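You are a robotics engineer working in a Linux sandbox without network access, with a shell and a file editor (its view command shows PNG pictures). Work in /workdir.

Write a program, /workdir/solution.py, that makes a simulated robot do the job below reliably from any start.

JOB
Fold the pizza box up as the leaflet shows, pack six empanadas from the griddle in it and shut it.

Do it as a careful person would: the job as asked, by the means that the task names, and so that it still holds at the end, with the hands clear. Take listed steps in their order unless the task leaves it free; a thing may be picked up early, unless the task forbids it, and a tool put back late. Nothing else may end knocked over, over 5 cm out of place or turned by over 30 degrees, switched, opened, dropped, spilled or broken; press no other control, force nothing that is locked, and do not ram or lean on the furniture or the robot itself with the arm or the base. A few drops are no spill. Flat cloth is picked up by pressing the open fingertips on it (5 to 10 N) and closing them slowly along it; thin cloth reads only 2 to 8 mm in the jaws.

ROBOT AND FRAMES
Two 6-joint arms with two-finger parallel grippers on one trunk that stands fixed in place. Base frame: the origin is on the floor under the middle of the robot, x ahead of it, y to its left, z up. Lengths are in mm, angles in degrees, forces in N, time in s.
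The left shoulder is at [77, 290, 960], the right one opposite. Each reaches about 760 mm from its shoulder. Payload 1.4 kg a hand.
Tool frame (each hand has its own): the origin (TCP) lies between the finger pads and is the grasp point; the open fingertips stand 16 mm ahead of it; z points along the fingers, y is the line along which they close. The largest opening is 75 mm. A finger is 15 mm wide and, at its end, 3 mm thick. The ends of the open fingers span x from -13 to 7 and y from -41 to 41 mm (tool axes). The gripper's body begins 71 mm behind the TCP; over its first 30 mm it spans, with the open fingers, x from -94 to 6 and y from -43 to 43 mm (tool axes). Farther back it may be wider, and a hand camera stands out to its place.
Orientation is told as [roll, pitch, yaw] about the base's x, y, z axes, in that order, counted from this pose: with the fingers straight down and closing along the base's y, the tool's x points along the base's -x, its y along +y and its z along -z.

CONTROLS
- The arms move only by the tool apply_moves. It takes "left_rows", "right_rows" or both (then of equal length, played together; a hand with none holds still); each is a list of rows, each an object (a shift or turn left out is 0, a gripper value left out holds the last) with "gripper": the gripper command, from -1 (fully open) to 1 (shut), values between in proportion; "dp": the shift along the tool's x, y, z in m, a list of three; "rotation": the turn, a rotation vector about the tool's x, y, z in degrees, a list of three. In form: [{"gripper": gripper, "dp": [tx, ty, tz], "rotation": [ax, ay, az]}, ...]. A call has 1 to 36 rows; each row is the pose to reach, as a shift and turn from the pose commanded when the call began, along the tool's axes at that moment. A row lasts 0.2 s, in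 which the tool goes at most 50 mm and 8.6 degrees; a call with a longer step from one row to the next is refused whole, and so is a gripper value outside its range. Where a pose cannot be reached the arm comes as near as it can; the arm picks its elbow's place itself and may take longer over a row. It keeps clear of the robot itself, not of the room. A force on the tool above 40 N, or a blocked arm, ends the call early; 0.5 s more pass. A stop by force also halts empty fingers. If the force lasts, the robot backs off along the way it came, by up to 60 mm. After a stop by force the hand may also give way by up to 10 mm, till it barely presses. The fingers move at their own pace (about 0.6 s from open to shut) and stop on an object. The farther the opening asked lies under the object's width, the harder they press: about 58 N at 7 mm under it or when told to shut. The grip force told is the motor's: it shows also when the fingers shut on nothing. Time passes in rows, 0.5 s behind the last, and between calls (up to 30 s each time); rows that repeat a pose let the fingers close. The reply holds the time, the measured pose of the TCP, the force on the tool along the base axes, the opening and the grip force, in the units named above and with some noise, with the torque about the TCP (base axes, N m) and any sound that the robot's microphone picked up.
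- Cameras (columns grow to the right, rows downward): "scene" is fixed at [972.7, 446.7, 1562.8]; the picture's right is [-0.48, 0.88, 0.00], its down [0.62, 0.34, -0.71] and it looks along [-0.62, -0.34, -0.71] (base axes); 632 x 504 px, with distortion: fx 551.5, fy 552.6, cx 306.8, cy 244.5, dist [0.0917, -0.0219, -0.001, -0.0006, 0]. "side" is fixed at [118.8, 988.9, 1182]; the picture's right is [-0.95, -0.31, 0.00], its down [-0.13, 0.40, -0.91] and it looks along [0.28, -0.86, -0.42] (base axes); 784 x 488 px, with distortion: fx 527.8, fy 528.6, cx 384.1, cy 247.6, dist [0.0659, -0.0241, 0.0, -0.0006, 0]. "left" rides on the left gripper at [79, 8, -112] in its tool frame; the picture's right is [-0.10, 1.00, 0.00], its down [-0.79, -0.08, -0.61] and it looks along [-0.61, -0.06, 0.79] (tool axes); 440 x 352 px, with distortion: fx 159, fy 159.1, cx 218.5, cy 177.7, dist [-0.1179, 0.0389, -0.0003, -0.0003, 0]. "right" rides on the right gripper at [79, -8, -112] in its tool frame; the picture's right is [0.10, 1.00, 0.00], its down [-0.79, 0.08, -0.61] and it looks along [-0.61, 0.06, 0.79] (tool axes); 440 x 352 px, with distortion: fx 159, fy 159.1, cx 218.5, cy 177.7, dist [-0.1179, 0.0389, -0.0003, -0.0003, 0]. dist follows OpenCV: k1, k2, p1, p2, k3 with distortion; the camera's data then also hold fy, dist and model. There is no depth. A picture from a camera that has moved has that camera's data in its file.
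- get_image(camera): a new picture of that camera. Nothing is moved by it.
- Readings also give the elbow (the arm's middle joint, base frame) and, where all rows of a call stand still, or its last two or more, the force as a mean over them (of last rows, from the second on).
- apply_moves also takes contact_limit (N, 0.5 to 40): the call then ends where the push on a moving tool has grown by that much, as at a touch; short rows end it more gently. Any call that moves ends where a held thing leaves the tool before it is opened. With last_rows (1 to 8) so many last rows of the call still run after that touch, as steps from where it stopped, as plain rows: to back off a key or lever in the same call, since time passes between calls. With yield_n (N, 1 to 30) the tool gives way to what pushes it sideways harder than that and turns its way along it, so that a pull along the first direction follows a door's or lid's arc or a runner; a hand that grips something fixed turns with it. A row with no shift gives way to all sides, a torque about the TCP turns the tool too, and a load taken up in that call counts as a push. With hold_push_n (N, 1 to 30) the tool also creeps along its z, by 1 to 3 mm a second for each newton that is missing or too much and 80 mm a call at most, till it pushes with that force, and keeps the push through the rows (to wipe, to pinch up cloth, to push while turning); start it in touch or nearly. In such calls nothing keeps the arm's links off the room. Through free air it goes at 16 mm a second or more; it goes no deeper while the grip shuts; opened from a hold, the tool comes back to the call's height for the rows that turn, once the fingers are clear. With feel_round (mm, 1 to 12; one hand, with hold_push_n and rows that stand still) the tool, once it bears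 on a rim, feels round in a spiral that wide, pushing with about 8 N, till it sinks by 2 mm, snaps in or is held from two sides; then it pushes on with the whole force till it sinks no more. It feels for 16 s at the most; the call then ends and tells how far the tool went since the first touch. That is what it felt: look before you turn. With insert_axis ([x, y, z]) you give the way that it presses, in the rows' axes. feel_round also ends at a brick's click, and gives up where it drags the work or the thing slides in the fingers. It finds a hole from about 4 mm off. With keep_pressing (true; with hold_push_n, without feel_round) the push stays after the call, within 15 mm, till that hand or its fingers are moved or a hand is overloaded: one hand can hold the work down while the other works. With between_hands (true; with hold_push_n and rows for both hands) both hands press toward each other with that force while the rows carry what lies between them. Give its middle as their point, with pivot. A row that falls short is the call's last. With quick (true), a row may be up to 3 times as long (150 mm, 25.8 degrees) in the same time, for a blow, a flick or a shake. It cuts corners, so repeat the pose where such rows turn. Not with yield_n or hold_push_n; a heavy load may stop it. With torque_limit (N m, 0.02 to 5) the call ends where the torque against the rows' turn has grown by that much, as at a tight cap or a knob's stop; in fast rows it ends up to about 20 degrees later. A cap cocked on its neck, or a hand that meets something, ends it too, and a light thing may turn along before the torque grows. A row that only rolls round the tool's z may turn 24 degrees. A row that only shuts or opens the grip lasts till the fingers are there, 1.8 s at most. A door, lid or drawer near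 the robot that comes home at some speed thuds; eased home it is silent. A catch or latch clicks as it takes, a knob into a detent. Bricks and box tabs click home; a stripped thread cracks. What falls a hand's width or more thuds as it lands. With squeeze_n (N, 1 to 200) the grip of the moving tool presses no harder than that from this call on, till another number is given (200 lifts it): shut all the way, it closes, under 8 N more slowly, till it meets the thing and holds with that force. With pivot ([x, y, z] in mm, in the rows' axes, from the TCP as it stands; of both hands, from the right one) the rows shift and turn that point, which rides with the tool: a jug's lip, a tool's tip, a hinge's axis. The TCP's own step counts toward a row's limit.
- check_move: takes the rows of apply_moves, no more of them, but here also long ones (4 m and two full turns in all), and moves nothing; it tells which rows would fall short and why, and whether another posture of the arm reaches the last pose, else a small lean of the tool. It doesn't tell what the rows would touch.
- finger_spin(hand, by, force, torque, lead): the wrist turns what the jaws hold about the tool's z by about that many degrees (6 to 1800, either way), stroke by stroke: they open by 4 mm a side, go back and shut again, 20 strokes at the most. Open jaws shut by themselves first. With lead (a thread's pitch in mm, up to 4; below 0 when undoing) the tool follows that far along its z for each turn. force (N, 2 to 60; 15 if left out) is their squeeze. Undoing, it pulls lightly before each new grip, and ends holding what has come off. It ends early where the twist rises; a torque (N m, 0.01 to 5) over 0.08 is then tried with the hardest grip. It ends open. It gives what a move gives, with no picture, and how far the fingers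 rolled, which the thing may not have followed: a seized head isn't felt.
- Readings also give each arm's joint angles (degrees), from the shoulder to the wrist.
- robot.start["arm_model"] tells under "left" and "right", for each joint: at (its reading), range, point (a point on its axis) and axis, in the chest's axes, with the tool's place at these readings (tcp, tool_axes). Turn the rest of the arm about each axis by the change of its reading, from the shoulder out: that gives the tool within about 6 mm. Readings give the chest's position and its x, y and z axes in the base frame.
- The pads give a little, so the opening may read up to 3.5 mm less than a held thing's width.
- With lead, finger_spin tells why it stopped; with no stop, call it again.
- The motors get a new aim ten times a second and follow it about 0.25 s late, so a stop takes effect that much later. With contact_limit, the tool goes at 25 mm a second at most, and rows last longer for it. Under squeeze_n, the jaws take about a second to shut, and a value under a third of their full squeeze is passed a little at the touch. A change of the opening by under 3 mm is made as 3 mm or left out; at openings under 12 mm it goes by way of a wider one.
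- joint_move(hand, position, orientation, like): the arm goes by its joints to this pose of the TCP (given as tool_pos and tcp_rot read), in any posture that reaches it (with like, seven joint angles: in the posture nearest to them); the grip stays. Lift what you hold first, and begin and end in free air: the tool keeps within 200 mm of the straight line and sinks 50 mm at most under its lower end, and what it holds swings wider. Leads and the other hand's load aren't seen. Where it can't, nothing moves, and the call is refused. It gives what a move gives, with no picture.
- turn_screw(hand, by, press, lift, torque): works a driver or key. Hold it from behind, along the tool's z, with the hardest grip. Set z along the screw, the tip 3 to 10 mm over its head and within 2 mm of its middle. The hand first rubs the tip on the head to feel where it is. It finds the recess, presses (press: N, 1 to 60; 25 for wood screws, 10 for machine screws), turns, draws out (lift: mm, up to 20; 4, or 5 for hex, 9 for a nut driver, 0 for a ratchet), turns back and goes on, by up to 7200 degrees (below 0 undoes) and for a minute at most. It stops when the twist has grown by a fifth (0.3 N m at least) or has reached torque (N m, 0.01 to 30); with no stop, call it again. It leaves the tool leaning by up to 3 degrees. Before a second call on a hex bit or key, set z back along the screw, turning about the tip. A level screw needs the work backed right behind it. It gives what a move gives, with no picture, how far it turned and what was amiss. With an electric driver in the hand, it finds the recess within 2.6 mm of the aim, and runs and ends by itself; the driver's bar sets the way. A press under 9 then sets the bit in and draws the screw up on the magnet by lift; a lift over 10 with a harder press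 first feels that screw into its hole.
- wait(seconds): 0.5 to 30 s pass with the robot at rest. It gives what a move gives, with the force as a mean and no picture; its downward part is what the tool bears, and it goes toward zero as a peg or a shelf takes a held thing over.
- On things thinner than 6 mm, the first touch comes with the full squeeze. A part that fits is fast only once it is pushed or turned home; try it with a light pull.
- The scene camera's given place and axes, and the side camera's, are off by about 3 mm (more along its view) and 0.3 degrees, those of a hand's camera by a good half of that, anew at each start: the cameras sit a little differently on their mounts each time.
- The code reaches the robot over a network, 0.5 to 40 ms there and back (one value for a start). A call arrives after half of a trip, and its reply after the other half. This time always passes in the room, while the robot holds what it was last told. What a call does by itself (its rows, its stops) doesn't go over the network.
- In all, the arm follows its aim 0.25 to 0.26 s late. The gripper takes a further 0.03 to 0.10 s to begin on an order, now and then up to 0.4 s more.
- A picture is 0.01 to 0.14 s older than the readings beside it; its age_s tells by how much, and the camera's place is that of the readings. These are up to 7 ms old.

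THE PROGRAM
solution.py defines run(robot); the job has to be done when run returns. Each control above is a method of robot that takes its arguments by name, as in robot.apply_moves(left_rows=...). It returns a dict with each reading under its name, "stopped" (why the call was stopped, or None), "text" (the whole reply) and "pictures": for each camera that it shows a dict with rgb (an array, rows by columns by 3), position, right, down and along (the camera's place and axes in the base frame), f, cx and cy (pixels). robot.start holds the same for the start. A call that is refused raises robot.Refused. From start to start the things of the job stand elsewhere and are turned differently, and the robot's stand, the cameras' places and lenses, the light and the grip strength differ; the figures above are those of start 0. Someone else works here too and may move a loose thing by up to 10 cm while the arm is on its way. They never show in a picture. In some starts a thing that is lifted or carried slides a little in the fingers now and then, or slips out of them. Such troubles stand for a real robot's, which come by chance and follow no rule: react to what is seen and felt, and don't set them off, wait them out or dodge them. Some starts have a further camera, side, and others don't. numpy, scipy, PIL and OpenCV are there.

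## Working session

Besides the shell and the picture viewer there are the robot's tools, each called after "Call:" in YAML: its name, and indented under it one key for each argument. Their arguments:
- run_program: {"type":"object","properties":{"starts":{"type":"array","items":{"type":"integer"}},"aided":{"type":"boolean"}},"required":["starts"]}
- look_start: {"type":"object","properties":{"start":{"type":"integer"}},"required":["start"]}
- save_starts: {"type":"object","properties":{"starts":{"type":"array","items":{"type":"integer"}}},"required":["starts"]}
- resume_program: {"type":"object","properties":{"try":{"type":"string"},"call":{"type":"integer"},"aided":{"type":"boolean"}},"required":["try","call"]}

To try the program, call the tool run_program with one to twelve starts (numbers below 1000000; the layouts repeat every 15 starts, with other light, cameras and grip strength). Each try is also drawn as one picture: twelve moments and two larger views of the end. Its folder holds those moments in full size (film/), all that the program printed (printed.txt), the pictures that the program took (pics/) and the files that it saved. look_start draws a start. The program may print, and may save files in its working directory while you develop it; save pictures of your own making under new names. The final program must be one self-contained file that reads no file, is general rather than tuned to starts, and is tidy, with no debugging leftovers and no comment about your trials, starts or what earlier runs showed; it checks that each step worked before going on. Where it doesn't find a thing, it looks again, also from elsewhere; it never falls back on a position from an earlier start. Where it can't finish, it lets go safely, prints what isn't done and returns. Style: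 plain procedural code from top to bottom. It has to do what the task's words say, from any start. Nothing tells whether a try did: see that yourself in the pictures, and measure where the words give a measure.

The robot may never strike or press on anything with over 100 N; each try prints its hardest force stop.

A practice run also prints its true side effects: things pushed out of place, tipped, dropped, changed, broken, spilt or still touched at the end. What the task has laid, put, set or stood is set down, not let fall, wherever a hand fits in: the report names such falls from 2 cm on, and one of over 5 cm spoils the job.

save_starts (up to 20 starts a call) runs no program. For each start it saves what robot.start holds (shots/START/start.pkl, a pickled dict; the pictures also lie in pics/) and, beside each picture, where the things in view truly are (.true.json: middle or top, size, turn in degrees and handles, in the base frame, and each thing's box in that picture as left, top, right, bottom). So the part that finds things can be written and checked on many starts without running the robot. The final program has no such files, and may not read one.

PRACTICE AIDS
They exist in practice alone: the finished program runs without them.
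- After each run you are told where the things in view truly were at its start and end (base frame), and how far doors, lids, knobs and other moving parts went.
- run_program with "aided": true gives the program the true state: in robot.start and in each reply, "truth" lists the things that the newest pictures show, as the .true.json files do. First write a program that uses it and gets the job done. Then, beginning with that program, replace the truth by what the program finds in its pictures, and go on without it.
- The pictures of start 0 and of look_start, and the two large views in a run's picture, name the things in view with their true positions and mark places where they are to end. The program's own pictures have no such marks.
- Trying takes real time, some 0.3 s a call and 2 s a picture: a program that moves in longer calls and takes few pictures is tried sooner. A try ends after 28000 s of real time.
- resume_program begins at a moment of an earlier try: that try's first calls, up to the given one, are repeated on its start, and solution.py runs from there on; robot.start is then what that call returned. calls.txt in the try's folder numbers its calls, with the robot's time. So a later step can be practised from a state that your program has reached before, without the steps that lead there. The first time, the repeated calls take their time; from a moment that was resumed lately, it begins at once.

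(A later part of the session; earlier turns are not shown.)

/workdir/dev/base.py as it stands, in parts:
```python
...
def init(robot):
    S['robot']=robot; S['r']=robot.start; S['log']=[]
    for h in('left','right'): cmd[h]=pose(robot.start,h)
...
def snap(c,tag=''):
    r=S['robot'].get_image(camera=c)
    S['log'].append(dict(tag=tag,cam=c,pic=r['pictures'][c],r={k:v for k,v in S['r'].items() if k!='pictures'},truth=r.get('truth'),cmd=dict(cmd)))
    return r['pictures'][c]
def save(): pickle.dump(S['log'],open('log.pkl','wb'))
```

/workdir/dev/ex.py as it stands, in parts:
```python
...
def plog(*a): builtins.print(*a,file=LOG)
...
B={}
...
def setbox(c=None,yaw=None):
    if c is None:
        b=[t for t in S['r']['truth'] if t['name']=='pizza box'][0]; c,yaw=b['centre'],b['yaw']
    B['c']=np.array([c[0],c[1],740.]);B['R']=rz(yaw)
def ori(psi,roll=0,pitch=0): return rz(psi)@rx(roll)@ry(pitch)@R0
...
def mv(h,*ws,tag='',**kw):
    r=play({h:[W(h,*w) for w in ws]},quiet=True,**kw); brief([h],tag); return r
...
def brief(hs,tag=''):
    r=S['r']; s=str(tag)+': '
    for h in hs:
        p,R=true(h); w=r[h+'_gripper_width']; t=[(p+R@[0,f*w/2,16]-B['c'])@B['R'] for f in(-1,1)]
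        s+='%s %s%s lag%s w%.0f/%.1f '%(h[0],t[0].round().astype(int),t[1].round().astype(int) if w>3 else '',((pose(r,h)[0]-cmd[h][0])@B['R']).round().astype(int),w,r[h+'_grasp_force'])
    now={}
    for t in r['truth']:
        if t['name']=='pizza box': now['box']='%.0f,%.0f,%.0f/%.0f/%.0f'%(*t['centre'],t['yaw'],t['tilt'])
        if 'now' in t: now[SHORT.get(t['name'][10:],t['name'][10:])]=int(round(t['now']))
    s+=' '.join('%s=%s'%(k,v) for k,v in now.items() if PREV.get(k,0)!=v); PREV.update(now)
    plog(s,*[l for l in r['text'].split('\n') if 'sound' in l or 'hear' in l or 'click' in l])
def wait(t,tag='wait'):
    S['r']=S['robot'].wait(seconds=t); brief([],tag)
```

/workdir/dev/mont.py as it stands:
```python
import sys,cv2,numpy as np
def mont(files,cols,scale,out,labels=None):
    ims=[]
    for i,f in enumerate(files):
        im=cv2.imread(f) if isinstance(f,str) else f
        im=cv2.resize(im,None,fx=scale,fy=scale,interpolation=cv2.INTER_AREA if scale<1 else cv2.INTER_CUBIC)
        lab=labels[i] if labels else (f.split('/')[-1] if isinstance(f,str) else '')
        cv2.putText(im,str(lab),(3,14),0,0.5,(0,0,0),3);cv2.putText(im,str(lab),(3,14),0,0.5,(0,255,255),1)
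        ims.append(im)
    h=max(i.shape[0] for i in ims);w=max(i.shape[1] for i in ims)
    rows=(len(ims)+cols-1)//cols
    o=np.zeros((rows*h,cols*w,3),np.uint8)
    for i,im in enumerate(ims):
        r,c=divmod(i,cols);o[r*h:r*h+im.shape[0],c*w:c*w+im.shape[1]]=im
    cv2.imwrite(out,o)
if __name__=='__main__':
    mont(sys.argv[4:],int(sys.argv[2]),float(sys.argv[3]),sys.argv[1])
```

Call:
run_program:
  starts: [6]
  aided: true

```text
start 6: the program ran to its end; ended at 48 s after 47 calls; force stops 0; side effects: wj box is still touched; picture: runs/007_start6/film.png
truly, at the start (base frame, mm): pizza box middle [408.0, 156.0, 741.0], turned 8.0 degrees; empanada middle [358.0, -203.0, 757.0], turned -6.0 degrees; pizza box inside top [408.0, 158.0, 743.0], turned 8.0 degrees; empanada middle [460.0, -205.0, 757.0], turned 5.0 degrees; empanada middle [359.0, -125.0, 757.0], turned 3.0 degrees; empanada middle [563.0, -207.0, 757.0], turned -3.0 degrees; empanada middle [462.0, -127.0, 757.0], turned -4.0 degrees; empanada middle [565.0, -129.0, 757.0], turned 4.0 degrees; pizza box left side middle [283.0, 138.0, 741.0], turned to 0.0 degrees (shut 90.0, open 0.0); pizza box left front ear middle [301.0, 12.0, 741.0], turned to -0.0 degrees (shut 90.0, open 0.0); pizza box front wall middle [427.0, 30.0, 741.0], turned to -0.0 degrees (shut 90.0, open 0.0); pizza box wall top middle [431.0, 2.0, 741.0], turned to -0.0 degrees (shut 90.0, open 0.0); pizza box inner wall middle [435.0, -27.0, 741.0], turned to 0.0 degrees (shut 90.0, open 0.0); pizza box left back ear middle [265.0, 263.0, 741.0], turned to 0.0 degrees (shut 90.0, open 0.0); pizza box back wall middle [390.0, 282.0, 741.0], turned to -0.0 degrees (shut 90.0, open 0.0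); griddle middle [461.0, -168.0, 745.0], turned -91.0 degrees
truly, at the end (base frame, mm): pizza box middle [412.0, 161.0, 741.0], turned 9.0 degrees; empanada middle [358.0, -203.0, 757.0], turned -6.0 degrees; pizza box inside top [412.0, 162.0, 743.0], turned 9.0 degrees; empanada middle [460.0, -205.0, 757.0], turned 5.0 degrees; empanada middle [359.0, -125.0, 757.0], turned 3.0 degrees; empanada middle [563.0, -207.0, 757.0], turned -3.0 degrees; empanada middle [462.0, -127.0, 757.0], turned -4.0 degrees; empanada middle [565.0, -129.0, 757.0], turned 4.0 degrees; pizza box front wall middle [431.0, 35.0, 742.0], turned to 0.0 degrees (shut 90.0, open 0.0); pizza box left side middle [286.0, 142.0, 742.0], turned to 0.0 degrees (shut 90.0, open 0.0); pizza box wall top middle [436.0, 6.0, 742.0], turned to -0.0 degrees (shut 90.0, open 0.0); pizza box left back ear middle [268.0, 267.0, 742.0], turned to 0.0 degrees (shut 90.0, open 0.0); pizza box inner wall middle [440.0, -22.0, 742.0], turned to -0.0 degrees (shut 90.0, open 0.0); pizza box right side middle [538.0, 180.0, 742.0], turned to 0.0 degrees (shut 90.0, open 0.0); pizza box left front ear middle [306.0, 16.0, 742.0], turned to 0.0 degrees (shut 90.0, open 0.0); pizza box right front ear middle [557.0, 54.0, 742.0], turned to 0.0 degrees (shut 90.0, open 0.0)
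truly, parts that move: pizza box left side turns from 90 (shut) to 0 (open) degrees: 0 at the start, 0 to 0 on the way, 0 at the end; pizza box left front ear turns from 90 (shut) to 0 (open) degrees: -0 at the start, -0 to -0 on the way, 0 at the end; pizza box front wall turns from 90 (shut) to 0 (open) degrees: -0 at the start, -0 to -0 on the way, 0 at the end; pizza box wall top turns from 90 (shut) to 0 (open) degrees: -0 at the start, -0 to -0 on the way, -0 at the end; pizza box inner wall turns from 90 (shut) to 0 (open) degrees: 0 at the start, 0 to 0 on the way, -0 at the end; pizza box left back ear turns from 90 (shut) to 0 (open) degrees: 0 at the start, 0 to 0 on the way, 0 at the end; pizza box back wall turns from 90 (shut) to 0 (open) degrees: -0 at the start, -0 to -0 on the way, -0 at the end; pizza box left lid wing turns from 90 (shut) to 0 (open) degrees: 0 at the start, 0 to 0 on the way, 0 at the end
```

```bash
cd /workdir; d=$(ls -d runs/* | tail -1); cat $d/log.txt
```

```text
: l [-170   58  100][-130   58  107] lag[ 1 -2  0] w40/0.0 box=408,156,741/8/0
: r [  2 -51  18] lag[ 2 -1  3] w0/39.5 
: r [  6 -46   7] lag[ 5  4 27] w0/39.3 box=412,160,741/9/0
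--- tilt 30 push 3
: l [-166   40   10][-131   40   30] lag[-1  0  0] w40/0.0 
: l [-166   40   -4][-132   40   16] lag[-1  0  0] w40/0.1 
: l [-156   42   -3][-121   42   17] lag[-2  2  1] w40/0.2 
: l [-155   43   -4][-121   42   16] lag[-5  3  0] w40/0.8 
2: l [-155   42   -1][-120   42   19] lag[-5  2 -3] w40/0.0 
6: l [-152   41    4][-118   41   24] lag[-2  1 -2] w40/0.1 
10: l [-152   40    8][-117   40   28] lag[-2  0 -2] w40/0.0 
14: l [-153   41   12][-118   41   31] lag[-2  1 -2] w40/0.1 
: l [-169   38   13][-135   38   33] lag[ 1 -2 -1] w40/0.1 
--- tilt 30 push 10
: l [-165   39   12][-130   39   32] lag[ 0 -1  2] w40/0.0 
: l [-165   39   -3][-130   39   17] lag[ 0 -1  1] w40/0.1 
: l [-156   42   -5][-121   41   15] lag[-3  2 -1] w40/0.9 
: l [-155   44   -7][-119   43   12] lag[-11   4  -3] w40/1.2 
2: l [-155   45   -6][-119   44   13] lag[-11   4  -8] w40/1.3 
6: l [-155   46   -1][-119   45   17] lag[-11   6  -8] w40/0.8 
10: l [-146   41    8][-111   40   28] lag[-3  1 -2] w40/0.1 
14: l [-145   41   13][-110   41   32] lag[-2  1 -1] w40/0.1 
: l [-170   38   13][-135   38   33] lag[ 0 -2 -1] w40/0.1 
--- tilt 15 push 10
: l [-166   40   11][-127   40   22] lag[-1  0  1] w40/0.0 box=412,161,741/9/0
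: l [-165   40   -3][-126   40    8] lag[0 0 1] w40/0.1 
: l [-156   42   -5][-117   42    6] lag[-3  2 -1] w40/0.4 
: l [-155   41   -4][-116   41    5] lag[-11   2  -1] w40/1.4 
2: l [-155   42   -3][-115   42    6] lag[-11   2  -5] w40/1.3 
6: l [-149   40    3][-110   40   13] lag[-5  0 -3] w40/0.0 
10: l [-147   40    8][-108   40   18] lag[-4  0 -2] w40/0.1 
14: l [-147   41   11][-108   41   21] lag[-4  1 -3] w40/0.2 
: l [-168   40   13][-129   40   23] lag[ 2  0 -1] w40/0.1 
--- tilt 45 push 10
: l [-165   39   27][-135   39   53] lag[ 2  0 17] w40/0.1 
: l [-165   39   27][-135   39   53] lag[ 2  0 31] w40/0.2 
: l [-155   41   26][-125   40   53] lag[ 0  1 30] w40/0.2 
: l [-146   41   25][-116   41   52] lag[-1  1 29] w40/0.0 
2: l [-144   42   30][-114   42   57] lag[ 1  2 28] w40/0.0 
6: l [-143   42   34][-114   42   61] lag[ 1  2 28] w40/0.0 
10: l [-143   43   38][-114   43   65] lag[ 1  3 28] w40/0.0 
14: l [-143   43   41][-113   42   67] lag[ 2  3 26] w40/0.0 
: l [-168   42   44][-138   42   70] lag[ 3  2 29] w40/0.2 
```

```bash
cd /workdir; python3 - <<'E'
import sys,glob; sys.path.insert(0,'dev')
from mont import *
f=sorted(glob.glob('runs/007_start6/pics/*left.png'))[1:7]
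mont([cv2.imread(x)[80:220,120:310] for x in f],3,2.7,'dev/out/a.png')
E
```

```text
(no output)
```

View /workdir/dev/out/a.png

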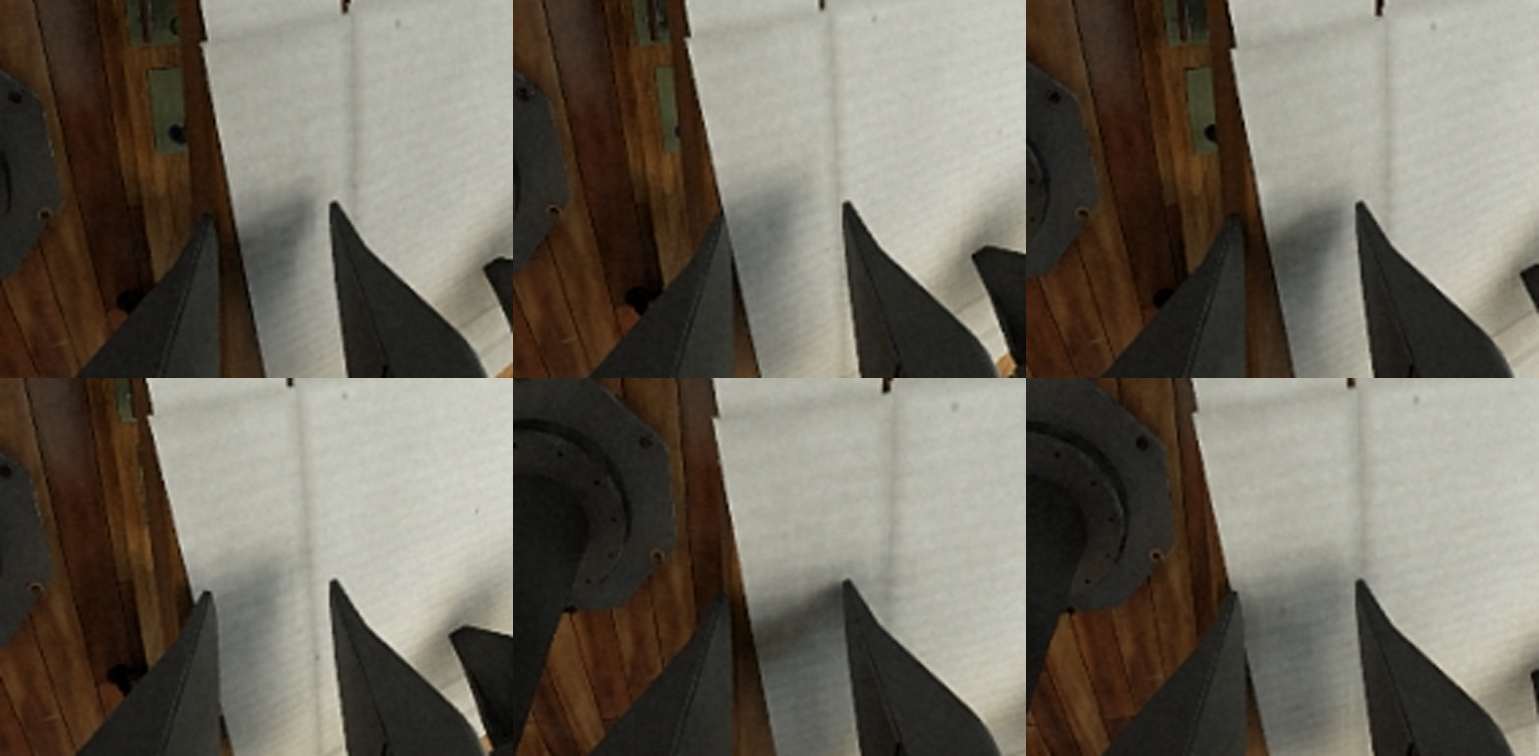

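```bash
cd /workdir; cat > solution.py <<'E'
import sys; sys.path.insert(0,'/workdir/dev')
from ex import *
def run(robot):
    init(robot); setbox([408,156],8.3); h='left'
    mv(h,([-40,90,100],ori(0),75),([-40,90,12],ori(0),75)); mv(h,([-40,90,-8],ori(0),75),step=4)
    mv(h,([25,90,-8],ori(0),75),step=10); mv(h,([20,90,100],ori(0),75)); snap('left'); wait(.5); setbox()
    mv(h,([-170,60,100],ori(-90,10),40,-1))
    Rh=ori(50,0,-25)
    mv('right',([-30,-50,100],Rh,0),([-30,-50,15],Rh,0)); mv('right',([-30,-50,-15],Rh,0),step=5); setbox()
    for a,push in((30,4),(30,12),(15,12),(45,12)):
        plog('--- tilt',a,'push',push)
        R=ori(-90,a)
        mv(h,([-165,0,30],R,40,-1),([-165,0,10],R,40,-1))
        mv(h,([-165,0,-3],R,40,-1),step=4)
        mv(h,([-153+push,0,-3],R,40,-1),step=3); snap('left')
        for z in(4,9,14,20):
            mv(h,([-153+push,0,z],R,40,-1),step=3,tag=z)
        snap('left')
        mv(h,([-170,0,14],R,40,-1)); setbox()
    save()
E
```

```text
(no output)
```

Call:
run_program:
  starts: [6]
  aided: true

```text
start 6: the program ran to its end; ended at 53 s after 49 calls; force stops 0; side effects: wj box is still touched; picture: runs/008_start6/film.png
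truly, at the start (base frame, mm): pizza box middle [408.0, 156.0, 741.0], turned 8.0 degrees; empanada middle [358.0, -203.0, 757.0], turned -6.0 degrees; pizza box inside top [408.0, 158.0, 743.0], turned 8.0 degrees; empanada middle [460.0, -205.0, 757.0], turned 5.0 degrees; empanada middle [359.0, -125.0, 757.0], turned 3.0 degrees; empanada middle [563.0, -207.0, 757.0], turned -3.0 degrees; empanada middle [462.0, -127.0, 757.0], turned -4.0 degrees; empanada middle [565.0, -129.0, 757.0], turned 4.0 degrees; pizza box left side middle [283.0, 138.0, 741.0], turned to 0.0 degrees (shut 90.0, open 0.0); pizza box left front ear middle [301.0, 12.0, 741.0], turned to -0.0 degrees (shut 90.0, open 0.0); pizza box front wall middle [427.0, 30.0, 741.0], turned to -0.0 degrees (shut 90.0, open 0.0); pizza box wall top middle [431.0, 2.0, 741.0], turned to -0.0 degrees (shut 90.0, open 0.0); pizza box inner wall middle [435.0, -27.0, 741.0], turned to 0.0 degrees (shut 90.0, open 0.0); pizza box left back ear middle [265.0, 263.0, 741.0], turned to 0.0 degrees (shut 90.0, open 0.0); pizza box back wall middle [390.0, 282.0, 741.0], turned to -0.0 degrees (shut 90.0, open 0.0); griddle middle [461.0, -168.0, 745.0], turned -91.0 degrees
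truly, at the end (base frame, mm): pizza box middle [439.0, 163.0, 741.0], turned 8.0 degrees; empanada middle [358.0, -203.0, 757.0], turned -6.0 degrees; pizza box inside top [438.0, 165.0, 743.0], turned 8.0 degrees; empanada middle [460.0, -205.0, 757.0], turned 5.0 degrees; empanada middle [359.0, -125.0, 757.0], turned 3.0 degrees; empanada middle [563.0, -207.0, 757.0], turned -3.0 degrees; empanada middle [462.0, -127.0, 757.0], turned -4.0 degrees; empanada middle [565.0, -129.0, 757.0], turned 4.0 degrees; pizza box front wall middle [457.0, 37.0, 742.0], turned to 0.0 degrees (shut 90.0, open 0.0); pizza box left side middle [313.0, 144.0, 741.0], turned to 0.0 degrees (shut 90.0, open 0.0); pizza box wall top middle [461.0, 9.0, 742.0], turned to 0.0 degrees (shut 90.0, open 0.0); pizza box left front ear middle [332.0, 18.0, 742.0], turned to 0.0 degrees (shut 90.0, open 0.0); pizza box inner wall middle [466.0, -20.0, 742.0], turned to 0.0 degrees (shut 90.0, open 0.0); pizza box left back ear middle [295.0, 270.0, 742.0], turned to 0.0 degrees (shut 90.0, open 0.0); pizza box right side middle [564.0, 182.0, 742.0], turned to 0.0 degrees (shut 90.0, open 0.0); pizza box right front ear middle [583.0, 55.0, 742.0], turned to 0.0 degrees (shut 90.0, open 0.0)
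truly, parts that move: pizza box left side turns from 90 (shut) to 0 (open) degrees: 0 at the start, 0 to 0 on the way, 0 at the end; pizza box left front ear turns from 90 (shut) to 0 (open) degrees: -0 at the start, -0 to -0 on the way, 0 at the end; pizza box front wall turns from 90 (shut) to 0 (open) degrees: -0 at the start, -0 to -0 on the way, 0 at the end; pizza box wall top turns from 90 (shut) to 0 (open) degrees: -0 at the start, -0 to -0 on the way, 0 at the end; pizza box inner wall turns from 90 (shut) to 0 (open) degrees: 0 at the start, 0 to 0 on the way, 0 at the end; pizza box left back ear turns from 90 (shut) to 0 (open) degrees: 0 at the start, 0 to 0 on the way, 0 at the end; pizza box back wall turns from 90 (shut) to 0 (open) degrees: -0 at the start, -0 to -0 on the way, -0 at the end; pizza box lid turns from 90 (shut) to 0 (open) degrees: 0 at the start, 0 to 0 on the way, -0 at the end
```

```bash
cd /workdir; d=$(ls -d runs/* | tail -1); cat $d/log.txt
```

```text
: l [-38  51  15][-38 126  15] lag[ 2 -2  3] w75/0.0 box=408,156,741/8/0
: l [-39  51   2][-39 126   2] lag[ 1 -1 10] w75/0.0 
: l [ 2 52  2][  2 127   2] lag[-22  -1  11] w75/0.1 box=435,160,741/8/0
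: l [16 52 95][ 16 127  95] lag[-4  0 -5] w75/0.1 box=436,160,742/8/0
wait: 
: l [-171   60   99][-131   61  106] lag[-1  1 -1] w40/0.1 
: r [-28 -51  18] lag[ 2 -2  3] w0/40.5 
: r [-25 -47   7] lag[ 5  2 22] w0/40.2 box=438,162,741/8/0
--- tilt 30 push 4
: l [-165   -1   15][-131   -1   35] lag[ 0 -1  5] w40/0.0 
: l [-165   -1    0][-130   -1   20] lag[ 0 -1  3] w40/0.1 
: l [-163    0    0][-128   -2   19] lag[-13  -1   3] w40/0.8 
4: l [-156    2    2][-121    2   22] lag[-6  2 -2] w40/0.1 
9: l [-153    0    7][-118    0   27] lag[-3  0 -2] w40/0.0 
14: l [-153    0   12][-118    0   31] lag[-3  0 -2] w40/0.1 
20: l [-151    1   17][-116    1   37] lag[-2  1 -3] w40/0.0 
: l [-168    0   14][-134    0   34] lag[2 0 0] w40/0.0 
--- tilt 30 push 12
: l [-165   -2   11][-131   -2   31] lag[ 0 -1  1] w40/0.0 box=438,163,741/8/0
: l [-165   -1    0][-130   -1   20] lag[ 0 -1  3] w40/0.1 
: l [-163   -1    0][-127   -2   18] lag[-20  -1   3] w40/2.0 
4: l [-150    3    3][-115    3   22] lag[-8  3 -1] w40/0.5 
9: l [-147    3    6][-112    2   25] lag[-6  2 -3] w40/0.0 box=439,163,741/8/0
14: l [-144    0   12][-109    0   31] lag[-3  0 -2] w40/0.0 
20: l [-143    0   17][-108    0   37] lag[-2  0 -3] w40/0.0 
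: l [-171   -1   13][-136   -1   33] lag[-1 -1 -1] w40/0.1 
--- tilt 15 push 12
: l [-170    2   20][-133    1   34] lag[-7  1 12] w40/0.1 
: l [-167    0   13][-129    0   27] lag[-3  0 17] w40/0.0 
: l [-166    2   12][-129    2   26] lag[-26   2  17] w40/0.2 
4: l [-166    2   12][-129    2   26] lag[-26   2  10] w40/0.0 
9: l [-166    2   12][-128    2   26] lag[-26   2   5] w40/0.0 
14: l [-166    2   12][-128    2   26] lag[-26   2   0] w40/0.0 
20: l [-166    2   12][-128    2   26] lag[-26   2  -7] w40/0.0 
: l [-193   -1    4][-155   -1   18] lag[-24  -1  -8] w40/0.0 
--- tilt 45 push 12
: l [-191   -1   14][-161   -1   41] lag[-24  -1   5] w40/0.0 
: l [-191   -1   14][-161   -1   41] lag[-24  -1  18] w40/0.1 
: l [-171    2   13][-141    2   40] lag[-28   3  17] w40/0.1 
4: l [-169    3   19][-139    3   45] lag[-26   3  16] w40/0.1 
9: l [-168    3   24][-138    3   50] lag[-25   3  15] w40/0.1 
14: l [-168    3   28][-138    3   54] lag[-25   4  15] w40/0.2 
20: l [-167    3   34][-137    3   61] lag[-24   3  15] w40/0.1 
: l [-195    0   32][-165    0   59] lag[-23   1  19] w40/0.2 
```

```bash
cd /workdir; python3 - <<'E'
s=open('dev/ex.py').read()
s=s.replace("""*[l for l in r['text'].split('\\n') if 'sound' in l or 'hear' in l or 'click' in l])""","""*[l for l in r['text'].split('\\n') if l and not l.startswith(('clock','left_','right_','chest','left joints','right joints'))])""")
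s=s.replace("lag%s w%.0f/%.1f '%(","lag%s F%s w%.0f/%.1f '%(").replace(".round().astype(int),w,r[h+'_grasp_force'])",".round().astype(int),(np.array(r[h+'_wrist_force'])@B['R']).round().astype(int),w,r[h+'_grasp_force'])")
open('dev/ex.py','w').write(s)
E
cat > solution.py <<'E'
import sys; sys.path.insert(0,'/workdir/dev')
from ex import *
def run(robot):
    init(robot); setbox([408,156],8.3); h='left'
    mv(h,([-40,90,100],ori(0),75),([-40,90,12],ori(0),75)); mv(h,([-40,90,-8],ori(0),75),step=4)
    mv(h,([25,90,-8],ori(0),75),step=10); mv(h,([20,90,100],ori(0),75)); snap('left'); wait(.5); setbox()
    mv(h,([-170,0,100],ori(-90,30),20,-1))
    Rh=ori(35,0,-30)
    mv('right',([40,-10,100],Rh,75),([40,-10,15],Rh,75)); mv('right',([40,-10,-20],Rh,75),step=5); setbox()
    for a,push in((30,20),(30,35),(40,30),(20,30)):
        plog('--- tilt',a,'push',push)
        R=ori(-90,a)
        mv(h,([-160,0,30],R,20,-1),([-160,0,10],R,20,-1))
        mv(h,([-160,0,-1],R,20,-1),step=4)
        mv(h,([-153+push,0,-1],R,20,-1),step=3); snap('left')
        for z in(4,9,14,20):
            mv(h,([-153+push,0,z],R,20,-1),step=3,tag=z)
        snap('left')
        mv(h,([-170,0,14],R,20,-1)); setbox()
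    save()
E
```

```text
(no output)
```

Call:
run_program:
  starts: [6]
  aided: true

```text
start 6: the program ran to its end; ended at 56 s after 49 calls; force stops 0; side effects: none; picture: runs/009_start6/film.png
truly, at the start (base frame, mm): pizza box middle [408.0, 156.0, 741.0], turned 8.0 degrees; empanada middle [358.0, -203.0, 757.0], turned -6.0 degrees; pizza box inside top [408.0, 158.0, 743.0], turned 8.0 degrees; empanada middle [460.0, -205.0, 757.0], turned 5.0 degrees; empanada middle [359.0, -125.0, 757.0], turned 3.0 degrees; empanada middle [563.0, -207.0, 757.0], turned -3.0 degrees; empanada middle [462.0, -127.0, 757.0], turned -4.0 degrees; empanada middle [565.0, -129.0, 757.0], turned 4.0 degrees; pizza box left side middle [283.0, 138.0, 741.0], turned to 0.0 degrees (shut 90.0, open 0.0); pizza box left front ear middle [301.0, 12.0, 741.0], turned to -0.0 degrees (shut 90.0, open 0.0); pizza box front wall middle [427.0, 30.0, 741.0], turned to -0.0 degrees (shut 90.0, open 0.0); pizza box wall top middle [431.0, 2.0, 741.0], turned to -0.0 degrees (shut 90.0, open 0.0); pizza box inner wall middle [435.0, -27.0, 741.0], turned to 0.0 degrees (shut 90.0, open 0.0); pizza box left back ear middle [265.0, 263.0, 741.0], turned to 0.0 degrees (shut 90.0, open 0.0); pizza box back wall middle [390.0, 282.0, 741.0], turned to -0.0 degrees (shut 90.0, open 0.0); griddle middle [461.0, -168.0, 745.0], turned -91.0 degrees
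truly, at the end (base frame, mm): pizza box middle [480.0, 166.0, 742.0], turned 14.0 degrees; empanada middle [358.0, -203.0, 757.0], turned -6.0 degrees; pizza box inside top [479.0, 168.0, 743.0], turned 14.0 degrees; empanada middle [460.0, -205.0, 757.0], turned 5.0 degrees; empanada middle [359.0, -125.0, 757.0], turned 3.0 degrees; empanada middle [563.0, -207.0, 757.0], turned -3.0 degrees; empanada middle [462.0, -127.0, 757.0], turned -4.0 degrees; empanada middle [565.0, -129.0, 757.0], turned 4.0 degrees; pizza box left side middle [356.0, 137.0, 742.0], turned to -0.0 degrees (shut 90.0, open 0.0); pizza box front wall middle [509.0, 43.0, 742.0], turned to -0.0 degrees (shut 90.0, open 0.0); pizza box wall top middle [516.0, 15.0, 742.0], turned to -0.0 degrees (shut 90.0, open 0.0); pizza box left back ear middle [327.0, 260.0, 742.0], turned to 0.0 degrees (shut 90.0, open 0.0); pizza box left front ear middle [386.0, 13.0, 742.0], turned to 0.0 degrees (shut 90.0, open 0.0); pizza box inner wall middle [523.0, -13.0, 742.0], turned to 0.0 degrees (shut 90.0, open 0.0); pizza box right side middle [603.0, 196.0, 742.0], turned to 0.0 degrees (shut 90.0, open 0.0); pizza box back wall middle [450.0, 290.0, 742.0], turned to -0.0 degrees (shut 90.0, open 0.0)
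truly, parts that move: pizza box left side turns from 90 (shut) to 0 (open) degrees: 0 at the start, -0.1 to 0 on the way, -0 at the end; pizza box left front ear turns from 90 (shut) to 0 (open) degrees: -0 at the start, -0 to -0 on the way, 0 at the end; pizza box front wall turns from 90 (shut) to 0 (open) degrees: -0 at the start, -0 to -0 on the way, -0 at the end; pizza box wall top turns from 90 (shut) to 0 (open) degrees: -0 at the start, -0 to -0 on the way, -0 at the end; pizza box inner wall turns from 90 (shut) to 0 (open) degrees: 0 at the start, 0 to 0 on the way, 0 at the end; pizza box left back ear turns from 90 (shut) to 0 (open) degrees: 0 at the start, 0 to 0 on the way, 0 at the end; pizza box back wall turns from 90 (shut) to 0 (open) degrees: -0 at the start, -0 to -0 on the way, -0 at the end; pizza box lid turns from 90 (shut) to 0 (open) degrees: 0 at the start, 0 to 0 on the way, 0 at the end
```

```bash
cd /workdir; d=$(ls -d runs/* | tail -1); tail -n +6 $d/log.txt
```

```text
: l [-171   -1   99][-153   -1  109] lag[-1 -1 -1] F[ 1 -2  0] w20/0.1 
MARGIN right [40, -10, 100] [47.9 76.  13.8 59.  91.2  2.9]
: r [ 51 -70 121][ 14  -5 122] lag[ -7 -29 106] F[-3 -2  0] w75/0.0  right hand out of reach, approached as far as the arm can: row 14 (row 14: the arm can't take that pose from this posture; short by 16.0 mm and 2.0 degrees)
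: r [ 48 -72  80][10 -7 81] lag[-10 -31  99] F[4 5 1] w75/0.1 
--- tilt 30 push 20
: l [-160   -3   14][-143   -3   24] lag[ 0 -3  4] F[-1 -2  3] w20/0.0 
: l [-159   -2    1][-142   -2   11] lag[ 1 -2  2] F[ 0 -3  0] w20/0.0 
: l [-157   -1    0][-138   -2    9] lag[-22  -1   1] F[-14  -2  13] w20/2.7 
4: l [-141    1    4][-123    1   14] lag[-7  1  1] F[-3  1  2] w20/0.0 box=442,162,742/9/0
9: l [-136    0    7][-119    0   17] lag[-3  0 -2] F[ 0 -4 -5] w20/0.1 
14: l [-136    0   12][-118    0   22] lag[-3  0 -2] F[-1  0 -2] w20/0.1 
20: l [-135    1   17][-118    1   27] lag[-2  1 -3] F[ 0  0 -1] w20/0.1 
: l [-168   -1   12][-150   -1   22] lag[ 2 -1 -2] F[ 1 -2 -2] w20/0.0 
--- tilt 30 push 35
: l [-160    0   10][-142    0   20] lag[0 0 0] F[-3  4  2] w20/0.0 
: l [-159    0    0][-142    0   10] lag[1 0 1] F[-1  1  4] w20/0.1 
: l [-157   -1    0][-138   -2    8] lag[-36  -1   1] F[-19  -1  20] w21/3.6 
4: l [-157   -1    0][-138   -2    8] lag[-36  -1  -3] F[-14  -4  11] w21/4.1 
9: l [-122    2   10][-105    2   20] lag[-4  2  1] F[-1  1  2] w20/0.1 box=449,164,742/9/0
14: l [-120    1   12][-103    1   22] lag[-2  1 -2] F[ 1 -1 -2] w20/0.0 
20: l [-119    1   18][-102    1   28] lag[-1  1 -2] F[ 1 -1 -2] w20/0.1 
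: l [-170    0   14][-152    0   24] lag[0 0 0] F[ 2 -3 -4] w20/0.0 
--- tilt 40 push 30
: l [-160   -2   11][-145   -1   24] lag[ 0 -1  1] F[1 0 3] w20/0.0 
: l [-160    0    1][-145    0   14] lag[0 0 2] F[ 1 -3  0] w20/0.0 
: l [-124    2    0][-109    2   13] lag[-1  2  1] F[-2  2  1] w20/0.2 box=480,166,742/14/0
4: l [-124    2    3][-109    2   16] lag[-2  2 -1] F[ 0  1 -2] w20/0.1 
9: l [-124    2    8][-109    2   21] lag[-1  2 -1] F[-1  0 -1] w20/0.1 
14: l [-124    2   12][-108    2   25] lag[-1  2 -2] F[ 0 -1 -2] w20/0.0 
20: l [-123    1   19][-108    1   32] lag[ 0  1 -1] F[ 0  0 -2] w20/0.1 
: l [-168   -1   12][-153   -1   25] lag[ 2 -1 -2] F[3 0 0] w20/0.0 
--- tilt 20 push 30
: l [-161    1   21][-142    2   28] lag[-1  2 11] F[-1  1  0] w20/0.1  left hand out of reach, approached as far as the arm can: row 5 (row 5: the arm would meet the other arm; short by 11.0 mm and 0.0 degrees)
: l [-161    1   21][-142    1   28] lag[-1  1 22] F[ 1 -2 -1] w20/0.0  left hand out of reach, approached as far as the arm can: row 1 (row 1: the arm would meet the other arm; short by 4.0 mm and 0.0 degrees)
: l [-160    1   20][-141    1   27] lag[-36   1  22] F[0 2 1] w20/0.1  left hand out of reach, approached as far as the arm can: row 2 (row 2: the arm would meet the other arm; short by 5.0 mm and 0.0 degrees)
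4: l [-161    3   24][-142    3   31] lag[-37   3  21] F[ 0 -1 -2] w20/0.1 
9: l [-161    3   29][-142    3   36] lag[-37   3  20] F[-2  5  1] w20/0.0 
14: l [-160    4   33][-141    4   40] lag[-36   4  20] F[ 0 -1 -1] w20/0.1 
20: l [-160    3   39][-141    3   46] lag[-36   4  20] F[ 0  0 -2] w20/0.1 
: l [-205    2   36][-187    2   43] lag[-34   3  23] F[ 3 -4 -2] w20/0.1 
```

```bash
cd /workdir
cat > solution.py <<'E'
import sys; sys.path.insert(0,'/workdir/dev')
from ex import *
def run(robot):
    init(robot); setbox([408,156],8.3); h='left'
    for u,z,sq,pitch in((86,-25,5,0),(86,-35,9,0),(86,-25,5,-20),(86,-25,5,20)):
        plog('---',u,z,sq,pitch)
        mv(h,([u,70,60],ori(-90,0,pitch),75,-1),([u,70,12],ori(-90,-2.3,pitch),75,-1))
        mv(h,([u,70,0],ori(-90,-2.3,pitch),75,-1),step=4)
        mv(h,([u-4,70,z],ori(-90,-2.3,pitch),75,-1),step=6)
        mv(h,([u-4,70,z],ori(-90,-2.3,pitch),68,-1,0.0),squeeze_n=sq); snap('left')
        for a in(0,3,6,10,16):
            mv(h,([u-4,70,z],ori(-90,a,pitch),66,-1,0.),tag=a,turn=1.5)
        snap('left')
        mv(h,([u-4,70,z],ori(-90,a,pitch),75,-1),tag='open')
        mv(h,([u,70,60],ori(-90,0,pitch),75,-1)); setbox()
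    save()
E
```

```text
(no output)
```

Call:
run_program:
  starts: [6]
  aided: true

```text
start 6: the program ran to its end; ended at 60 s after 52 calls; force stops 0; side effects: none; picture: runs/010_start6/film.png
truly, at the start (base frame, mm): pizza box middle [408.0, 156.0, 741.0], turned 8.0 degrees; empanada middle [358.0, -203.0, 757.0], turned -6.0 degrees; pizza box inside top [408.0, 158.0, 743.0], turned 8.0 degrees; empanada middle [460.0, -205.0, 757.0], turned 5.0 degrees; empanada middle [359.0, -125.0, 757.0], turned 3.0 degrees; empanada middle [563.0, -207.0, 757.0], turned -3.0 degrees; empanada middle [462.0, -127.0, 757.0], turned -4.0 degrees; empanada middle [565.0, -129.0, 757.0], turned 4.0 degrees; pizza box left side middle [283.0, 138.0, 741.0], turned to 0.0 degrees (shut 90.0, open 0.0); pizza box left front ear middle [301.0, 12.0, 741.0], turned to -0.0 degrees (shut 90.0, open 0.0); pizza box front wall middle [427.0, 30.0, 741.0], turned to -0.0 degrees (shut 90.0, open 0.0); pizza box wall top middle [431.0, 2.0, 741.0], turned to -0.0 degrees (shut 90.0, open 0.0); pizza box inner wall middle [435.0, -27.0, 741.0], turned to 0.0 degrees (shut 90.0, open 0.0); pizza box left back ear middle [265.0, 263.0, 741.0], turned to 0.0 degrees (shut 90.0, open 0.0); pizza box back wall middle [390.0, 282.0, 741.0], turned to -0.0 degrees (shut 90.0, open 0.0); griddle middle [461.0, -168.0, 745.0], turned -91.0 degrees
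truly, at the end (base frame, mm): pizza box middle [425.0, 157.0, 742.0], turned 8.0 degrees; empanada middle [358.0, -203.0, 757.0], turned -6.0 degrees; pizza box inside top [425.0, 159.0, 743.0], turned 8.0 degrees; empanada middle [460.0, -205.0, 757.0], turned 5.0 degrees; empanada middle [359.0, -125.0, 757.0], turned 3.0 degrees; empanada middle [563.0, -207.0, 757.0], turned -3.0 degrees; empanada middle [462.0, -127.0, 757.0], turned -4.0 degrees; empanada middle [565.0, -129.0, 757.0], turned 4.0 degrees; pizza box right back ear middle [532.0, 301.0, 742.0], turned to 0.0 degrees (shut 90.0, open 0.0); pizza box right side middle [551.0, 176.0, 742.0], turned to 0.4 degrees (shut 90.0, open 0.0); pizza box back wall middle [407.0, 283.0, 742.0], turned to 0.0 degrees (shut 90.0, open 0.0); pizza box right lid wing middle [504.0, 425.0, 742.0], turned to 0.0 degrees (shut 90.0, open 0.0); pizza box right front ear middle [570.0, 50.0, 742.0], turned to 0.0 degrees (shut 90.0, open 0.0); pizza box leaflet middle [776.0, 176.0, 873.0], turned -101.0 degrees; pizza box lid middle [389.0, 404.0, 742.0], turned to -0.0 degrees (shut 90.0, open 0.0); pizza box front wall middle [444.0, 32.0, 742.0], turned to 0.0 degrees (shut 90.0, open 0.0)
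truly, parts that move: pizza box left side turns from 90 (shut) to 0 (open) degrees: 0 at the start, 0 to 0 on the way, 0 at the end; pizza box left front ear turns from 90 (shut) to 0 (open) degrees: -0 at the start, -0 to -0 on the way, -0 at the end; pizza box front wall turns from 90 (shut) to 0 (open) degrees: -0 at the start, -0 to -0 on the way, 0 at the end; pizza box wall top turns from 90 (shut) to 0 (open) degrees: -0 at the start, -0 to -0 on the way, -0 at the end; pizza box inner wall turns from 90 (shut) to 0 (open) degrees: 0 at the start, 0 to 0 on the way, 0 at the end; pizza box left back ear turns from 90 (shut) to 0 (open) degrees: 0 at the start, 0 to 0 on the way, 0 at the end; pizza box back wall turns from 90 (shut) to 0 (open) degrees: -0 at the start, -0 to -0 on the way, 0 at the end; pizza box right back ear turns from 90 (shut) to 0 (open) degrees: 0 at the start, 0 to 0 on the way, 0 at the end
```

```bash
cd /workdir; d=$(ls -d runs/* | tail -1); cat $d/log.txt
```

```text
--- 86 -25 5 0
: l [85 70 17][160  70  14] lag[-1  0  5] F[-12   5   1] w75/0.0 box=408,156,741/8/0
: l [87 69  3][162  69   1] lag[ 1 -1  3] F[-2  1  0] w75/0.0 
: l [87 69  1][162  69  -1] lag[ 5 -1 27] F[ 7 -4  9] w75/0.1 
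: l [90 69  1][153  69   0] lag[ 5 -1 27] F[0 0 9] w63/5.1 box=409,156,741/8/0
0: l [89 69  2][152  69   3] lag[ 6 -1 27] F[ 5 -2 10] w63/4.8 RS=3
3: l [92 69  1][142  69   4] lag[ 2 -1 26] F[-5  2 10] w50/1.1 box=411,157,741/8/0 RS=1
6: l [95 70  1][131  70   5] lag[-1  0 25] F[ 4 -2  8] w36/0.6 box=413,157,741/8/0
10: l [95 69  2][131  69   8] lag[-1 -1 24] F[ 3 -3 10] w36/0.3 box=414,157,741/8/0
16: l [95 70  1][130  70  11] lag[-1  0 23] F[ 0 -2 12] w36/0.6 
open: l [95 70  1][166  70  26] lag[12 -1 28] F[-4  1 11] w75/0.3 
: l [84 69 63][159  69  64] lag[-2 -1  3] F[-13   4  -1] w75/0.1 box=414,157,742/8/0
--- 86 -35 9 0
: l [85 69 16][160  69  14] lag[-1 -1  4] F[-11   4   1] w75/0.1 
: l [86 70  3][161  70   0] lag[0 0 3] F[-4  1  1] w75/0.0 
: l [86 70  1][161  70  -2] lag[ 4  0 36] F[ 6 -3 12] w75/0.1 box=414,157,741/8/0
: l [88 70  1][152  70  -1] lag[ 4  0 37] F[ 2 -2 13] w64/6.8 box=415,157,741/8/0 RS=2
0: l [88 70  1][151  70   2] lag[ 4  0 36] F[ 3 -2 13] w64/5.8 RS=4
3: l [90 70  1][150  70   5] lag[ 5  0 36] F[ 2 -1 13] w61/8.9 box=414,157,741/8/0 RS=8
6: l [90 70  1][150  70   9] lag[ 5  0 36] F[ 5 -2 13] w60/7.8 RS=12
10: l [94 70  1][138  70   9] lag[ 2  0 34] F[-11   4  14] w45/0.3 box=418,158,741/8/0 RS=0
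16: l [96 71  1][134  70  12] lag[ 2  0 33] F[-2 -2 15] w39/0.9 box=419,158,741/9/0
open: l [96 70  1][167  70  26] lag[13 -1 37] F[-5  0 14] w75/0.0 box=420,158,741/9/0
: l [85 70 61][160  70  61] lag[-1  0  1] F[-13   4   1] w75/0.0 box=420,158,741/8/0
--- 86 -25 5 -20
: l [82 69 13][157  69  10] lag[-4 -1  1] F[-3  0  1] w75/0.0 
: l [84 69  5][159  69   2] lag[-2 -1  5] F[-1  0  3] w75/0.1 
: l [84 69  3][159  69   0] lag[ 2 -1 29] F[ 3  0 13] w75/0.1 
: l [89 68  3][151  68   1] lag[ 4 -2 29] F[-7  1  9] w61/5.3 box=420,157,741/8/0 RS=1
0: l [89 67  4][150  68   4] lag[ 5 -2 29] F[ 3  0 10] w61/4.1 RS=3
3: l [89 67  4][150  68   7] lag[ 4 -2 28] F[ 3  0 10] w61/4.6 RS=7
6: l [92 67  3][137  68   8] lag[ 0 -2 27] F[ 6  0 11] w45/1.2 box=423,158,741/9/0 RS=0
10: l [94 68  4][131  68   9] lag[-2 -2 26] F[ 1  1 13] w37/1.4 box=424,158,741/9/0
16: l [94 68  4][130  69  13] lag[-2 -1 24] F[-2  1 15] w37/1.0 box=424,158,741/8/0
open: l [94 67  4][165  68  27] lag[11 -2 29] F[-6  1 13] w75/0.0 box=425,157,741/8/0
: l [87 71 62][162  70  63] lag[1 0 2] F[-5  0 -1] w75/0.1 box=425,157,742/8/0
--- 86 -25 5 20
MARGIN left [86, 70, 60] [ 17.8  82.4  13.8  95.7 108.8 -62.3]
MARGIN left [86, 70, 12] [ 17.6  87.9  13.8  92.1 107.9 -62.8]
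: l [87 68 53][162  68  50] lag[-24  13  39] F[-3  1  0] w75/0.1  left hand out of reach, approached as far as the arm can: row 5 (row 5: joint 4 at its end (1 is at the shoulder); short by 5.0 mm and 6.0 degrees)
MARGIN left [86, 70, 0] [ 17.6  89.2  13.8  90.8 107.9 -62.8]
: l [99 62 53][174  62  55] lag[-12   6  53] F[-2  1  0] w75/0.0 
MARGIN left [82, 70, -25] [ 17.8  91.9  13.8  88.2 107.8 -62.6]
: l [88 59 32][162  59  33] lag[-12   1  58] F[-3  2  2] w75/0.0 
MARGIN left [82, 70, -25] [ 17.9  91.9  13.8  88.2 107.8 -62.4]
: l [85 64 20][142  64  20] lag[-15   2  45] F[12 -5 -2] w57/0.1 
0: l [81 68 18][120  69  19] lag[-15   2  42] F[-7  4  0] w39/0.0 
3: l [81 68 19][120  69  23] lag[-15   2  42] F[-2  1 -1] w39/0.1 
6: l [82 68 20][120  69  25] lag[-15   2  42] F[ 9 -5 -2] w39/0.2 
10: l [81 68 20][119  70  28] lag[-16   3  42] F[ 4 -1 -1] w39/0.1 
16: l [82 70 22][118  72  34] lag[-15   5  42] F[-3  2  0] w39/0.0 
open: l [68 68 19][139  73  42] lag[-16   4  44] F[-7  5  1] w75/0.0 
MARGIN left [86, 70, 60] [ 17.8  82.4  13.8  95.7 108.8 -62.3]
: l [ 83  77 108][158  78 111] lag[-20  18  45] F[ 6 -2  0] w75/0.0 
```

```bash
cd /workdir; cat > solution.py <<'E'
import sys; sys.path.insert(0,'/workdir/dev')
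from ex import *
def run(robot):
    init(robot); setbox([408,156],8.3); h='left'
    for u,z,sq,pitch,v in((86,-42,14,-20,70),):
        plog('---',u,z,sq,pitch)
        mv(h,([u,v,60],ori(-90,0,pitch),75,-1),([u,v,12],ori(-90,-2.3,pitch),75,-1))
        mv(h,([u,v,0],ori(-90,-2.3,pitch),75,-1),step=4)
        mv(h,([u-4,v,z],ori(-90,-2.3,pitch),75,-1),step=6)
        mv(h,([u-4,v,z],ori(-90,-2.3,pitch),68,-1,0.0),squeeze_n=sq); snap('left')
        for a in(0,3,6,9,12,16,20,25,30,35,40):
            mv(h,([u-4,v,z],ori(-90,a,pitch),64,-1,0.),tag=a,turn=1.5)
            if a in(6,12,25): snap('left')
        snap('left')
        mv(h,([u-4,v,z],ori(-90,a,pitch),75,-1),tag='open')
        mv(h,([u-20,v,60],ori(-90,a,pitch),75,-1)); wait(2); wait(10)
    save()
E
```

```text
(no output)
```

Call:
run_program:
  starts: [6]
  aided: true

```text
start 6: the program ran to its end; ended at 38 s after 24 calls; force stops 0; side effects: none; picture: runs/011_start6/film.png
truly, at the start (base frame, mm): pizza box middle [408.0, 156.0, 741.0], turned 8.0 degrees; empanada middle [358.0, -203.0, 757.0], turned -6.0 degrees; pizza box inside top [408.0, 158.0, 743.0], turned 8.0 degrees; empanada middle [460.0, -205.0, 757.0], turned 5.0 degrees; empanada middle [359.0, -125.0, 757.0], turned 3.0 degrees; empanada middle [563.0, -207.0, 757.0], turned -3.0 degrees; empanada middle [462.0, -127.0, 757.0], turned -4.0 degrees; empanada middle [565.0, -129.0, 757.0], turned 4.0 degrees; pizza box left side middle [283.0, 138.0, 741.0], turned to 0.0 degrees (shut 90.0, open 0.0); pizza box left front ear middle [301.0, 12.0, 741.0], turned to -0.0 degrees (shut 90.0, open 0.0); pizza box front wall middle [427.0, 30.0, 741.0], turned to -0.0 degrees (shut 90.0, open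 0.0); pizza box wall top middle [431.0, 2.0, 741.0], turned to -0.0 degrees (shut 90.0, open 0.0); pizza box inner wall middle [435.0, -27.0, 741.0], turned to 0.0 degrees (shut 90.0, open 0.0); pizza box left back ear middle [265.0, 263.0, 741.0], turned to 0.0 degrees (shut 90.0, open 0.0); pizza box back wall middle [390.0, 282.0, 741.0], turned to -0.0 degrees (shut 90.0, open 0.0); griddle middle [461.0, -168.0, 745.0], turned -91.0 degrees
truly, at the end (base frame, mm): pizza box middle [439.0, 154.0, 742.0], turned 8.0 degrees; empanada middle [358.0, -203.0, 757.0], turned -6.0 degrees; pizza box inside top [439.0, 156.0, 743.0], turned 8.0 degrees; empanada middle [460.0, -205.0, 757.0], turned 5.0 degrees; empanada middle [359.0, -125.0, 757.0], turned 3.0 degrees; empanada middle [563.0, -207.0, 757.0], turned -3.0 degrees; empanada middle [462.0, -127.0, 757.0], turned -4.0 degrees; empanada middle [565.0, -129.0, 757.0], turned 4.0 degrees; pizza box back wall middle [422.0, 280.0, 742.0], turned to 0.0 degrees (shut 90.0, open 0.0); pizza box right back ear middle [548.0, 297.0, 742.0], turned to 0.0 degrees (shut 90.0, open 0.0); pizza box right side middle [565.0, 171.0, 742.0], turned to 0.0 degrees (shut 90.0, open 0.0); pizza box lid middle [406.0, 401.0, 742.0], turned to -0.0 degrees (shut 90.0, open 0.0); pizza box right lid wing middle [522.0, 420.0, 742.0], turned to 0.0 degrees (shut 90.0, open 0.0); pizza box left back ear middle [297.0, 263.0, 742.0], turned to 0.0 degrees (shut 90.0, open 0.0); pizza box left side middle [313.0, 137.0, 742.0], turned to 0.0 degrees (shut 90.0, open 0.0); pizza box front wall middle [457.0, 28.0, 742.0], turned to 0.1 degrees (shut 90.0, open 0.0)
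truly, parts that move: pizza box left side turns from 90 (shut) to 0 (open) degrees: 0 at the start, 0 to 0 on the way, 0 at the end; pizza box left front ear turns from 90 (shut) to 0 (open) degrees: -0 at the start, -0 to -0 on the way, -0 at the end; pizza box front wall turns from 90 (shut) to 0 (open) degrees: -0 at the start, -0 to 0.1 on the way, 0.1 at the end; pizza box wall top turns from 90 (shut) to 0 (open) degrees: -0 at the start, -0 to -0 on the way, -0 at the end; pizza box inner wall turns from 90 (shut) to 0 (open) degrees: 0 at the start, 0 to 0 on the way, 0 at the end; pizza box left back ear turns from 90 (shut) to 0 (open) degrees: 0 at the start, 0 to 0 on the way, 0 at the end; pizza box back wall turns from 90 (shut) to 0 (open) degrees: -0 at the start, -0 to -0 on the way, 0 at the end; pizza box right back ear turns from 90 (shut) to 0 (open) degrees: 0 at the start, 0 to 0 on the way, 0 at the end
```

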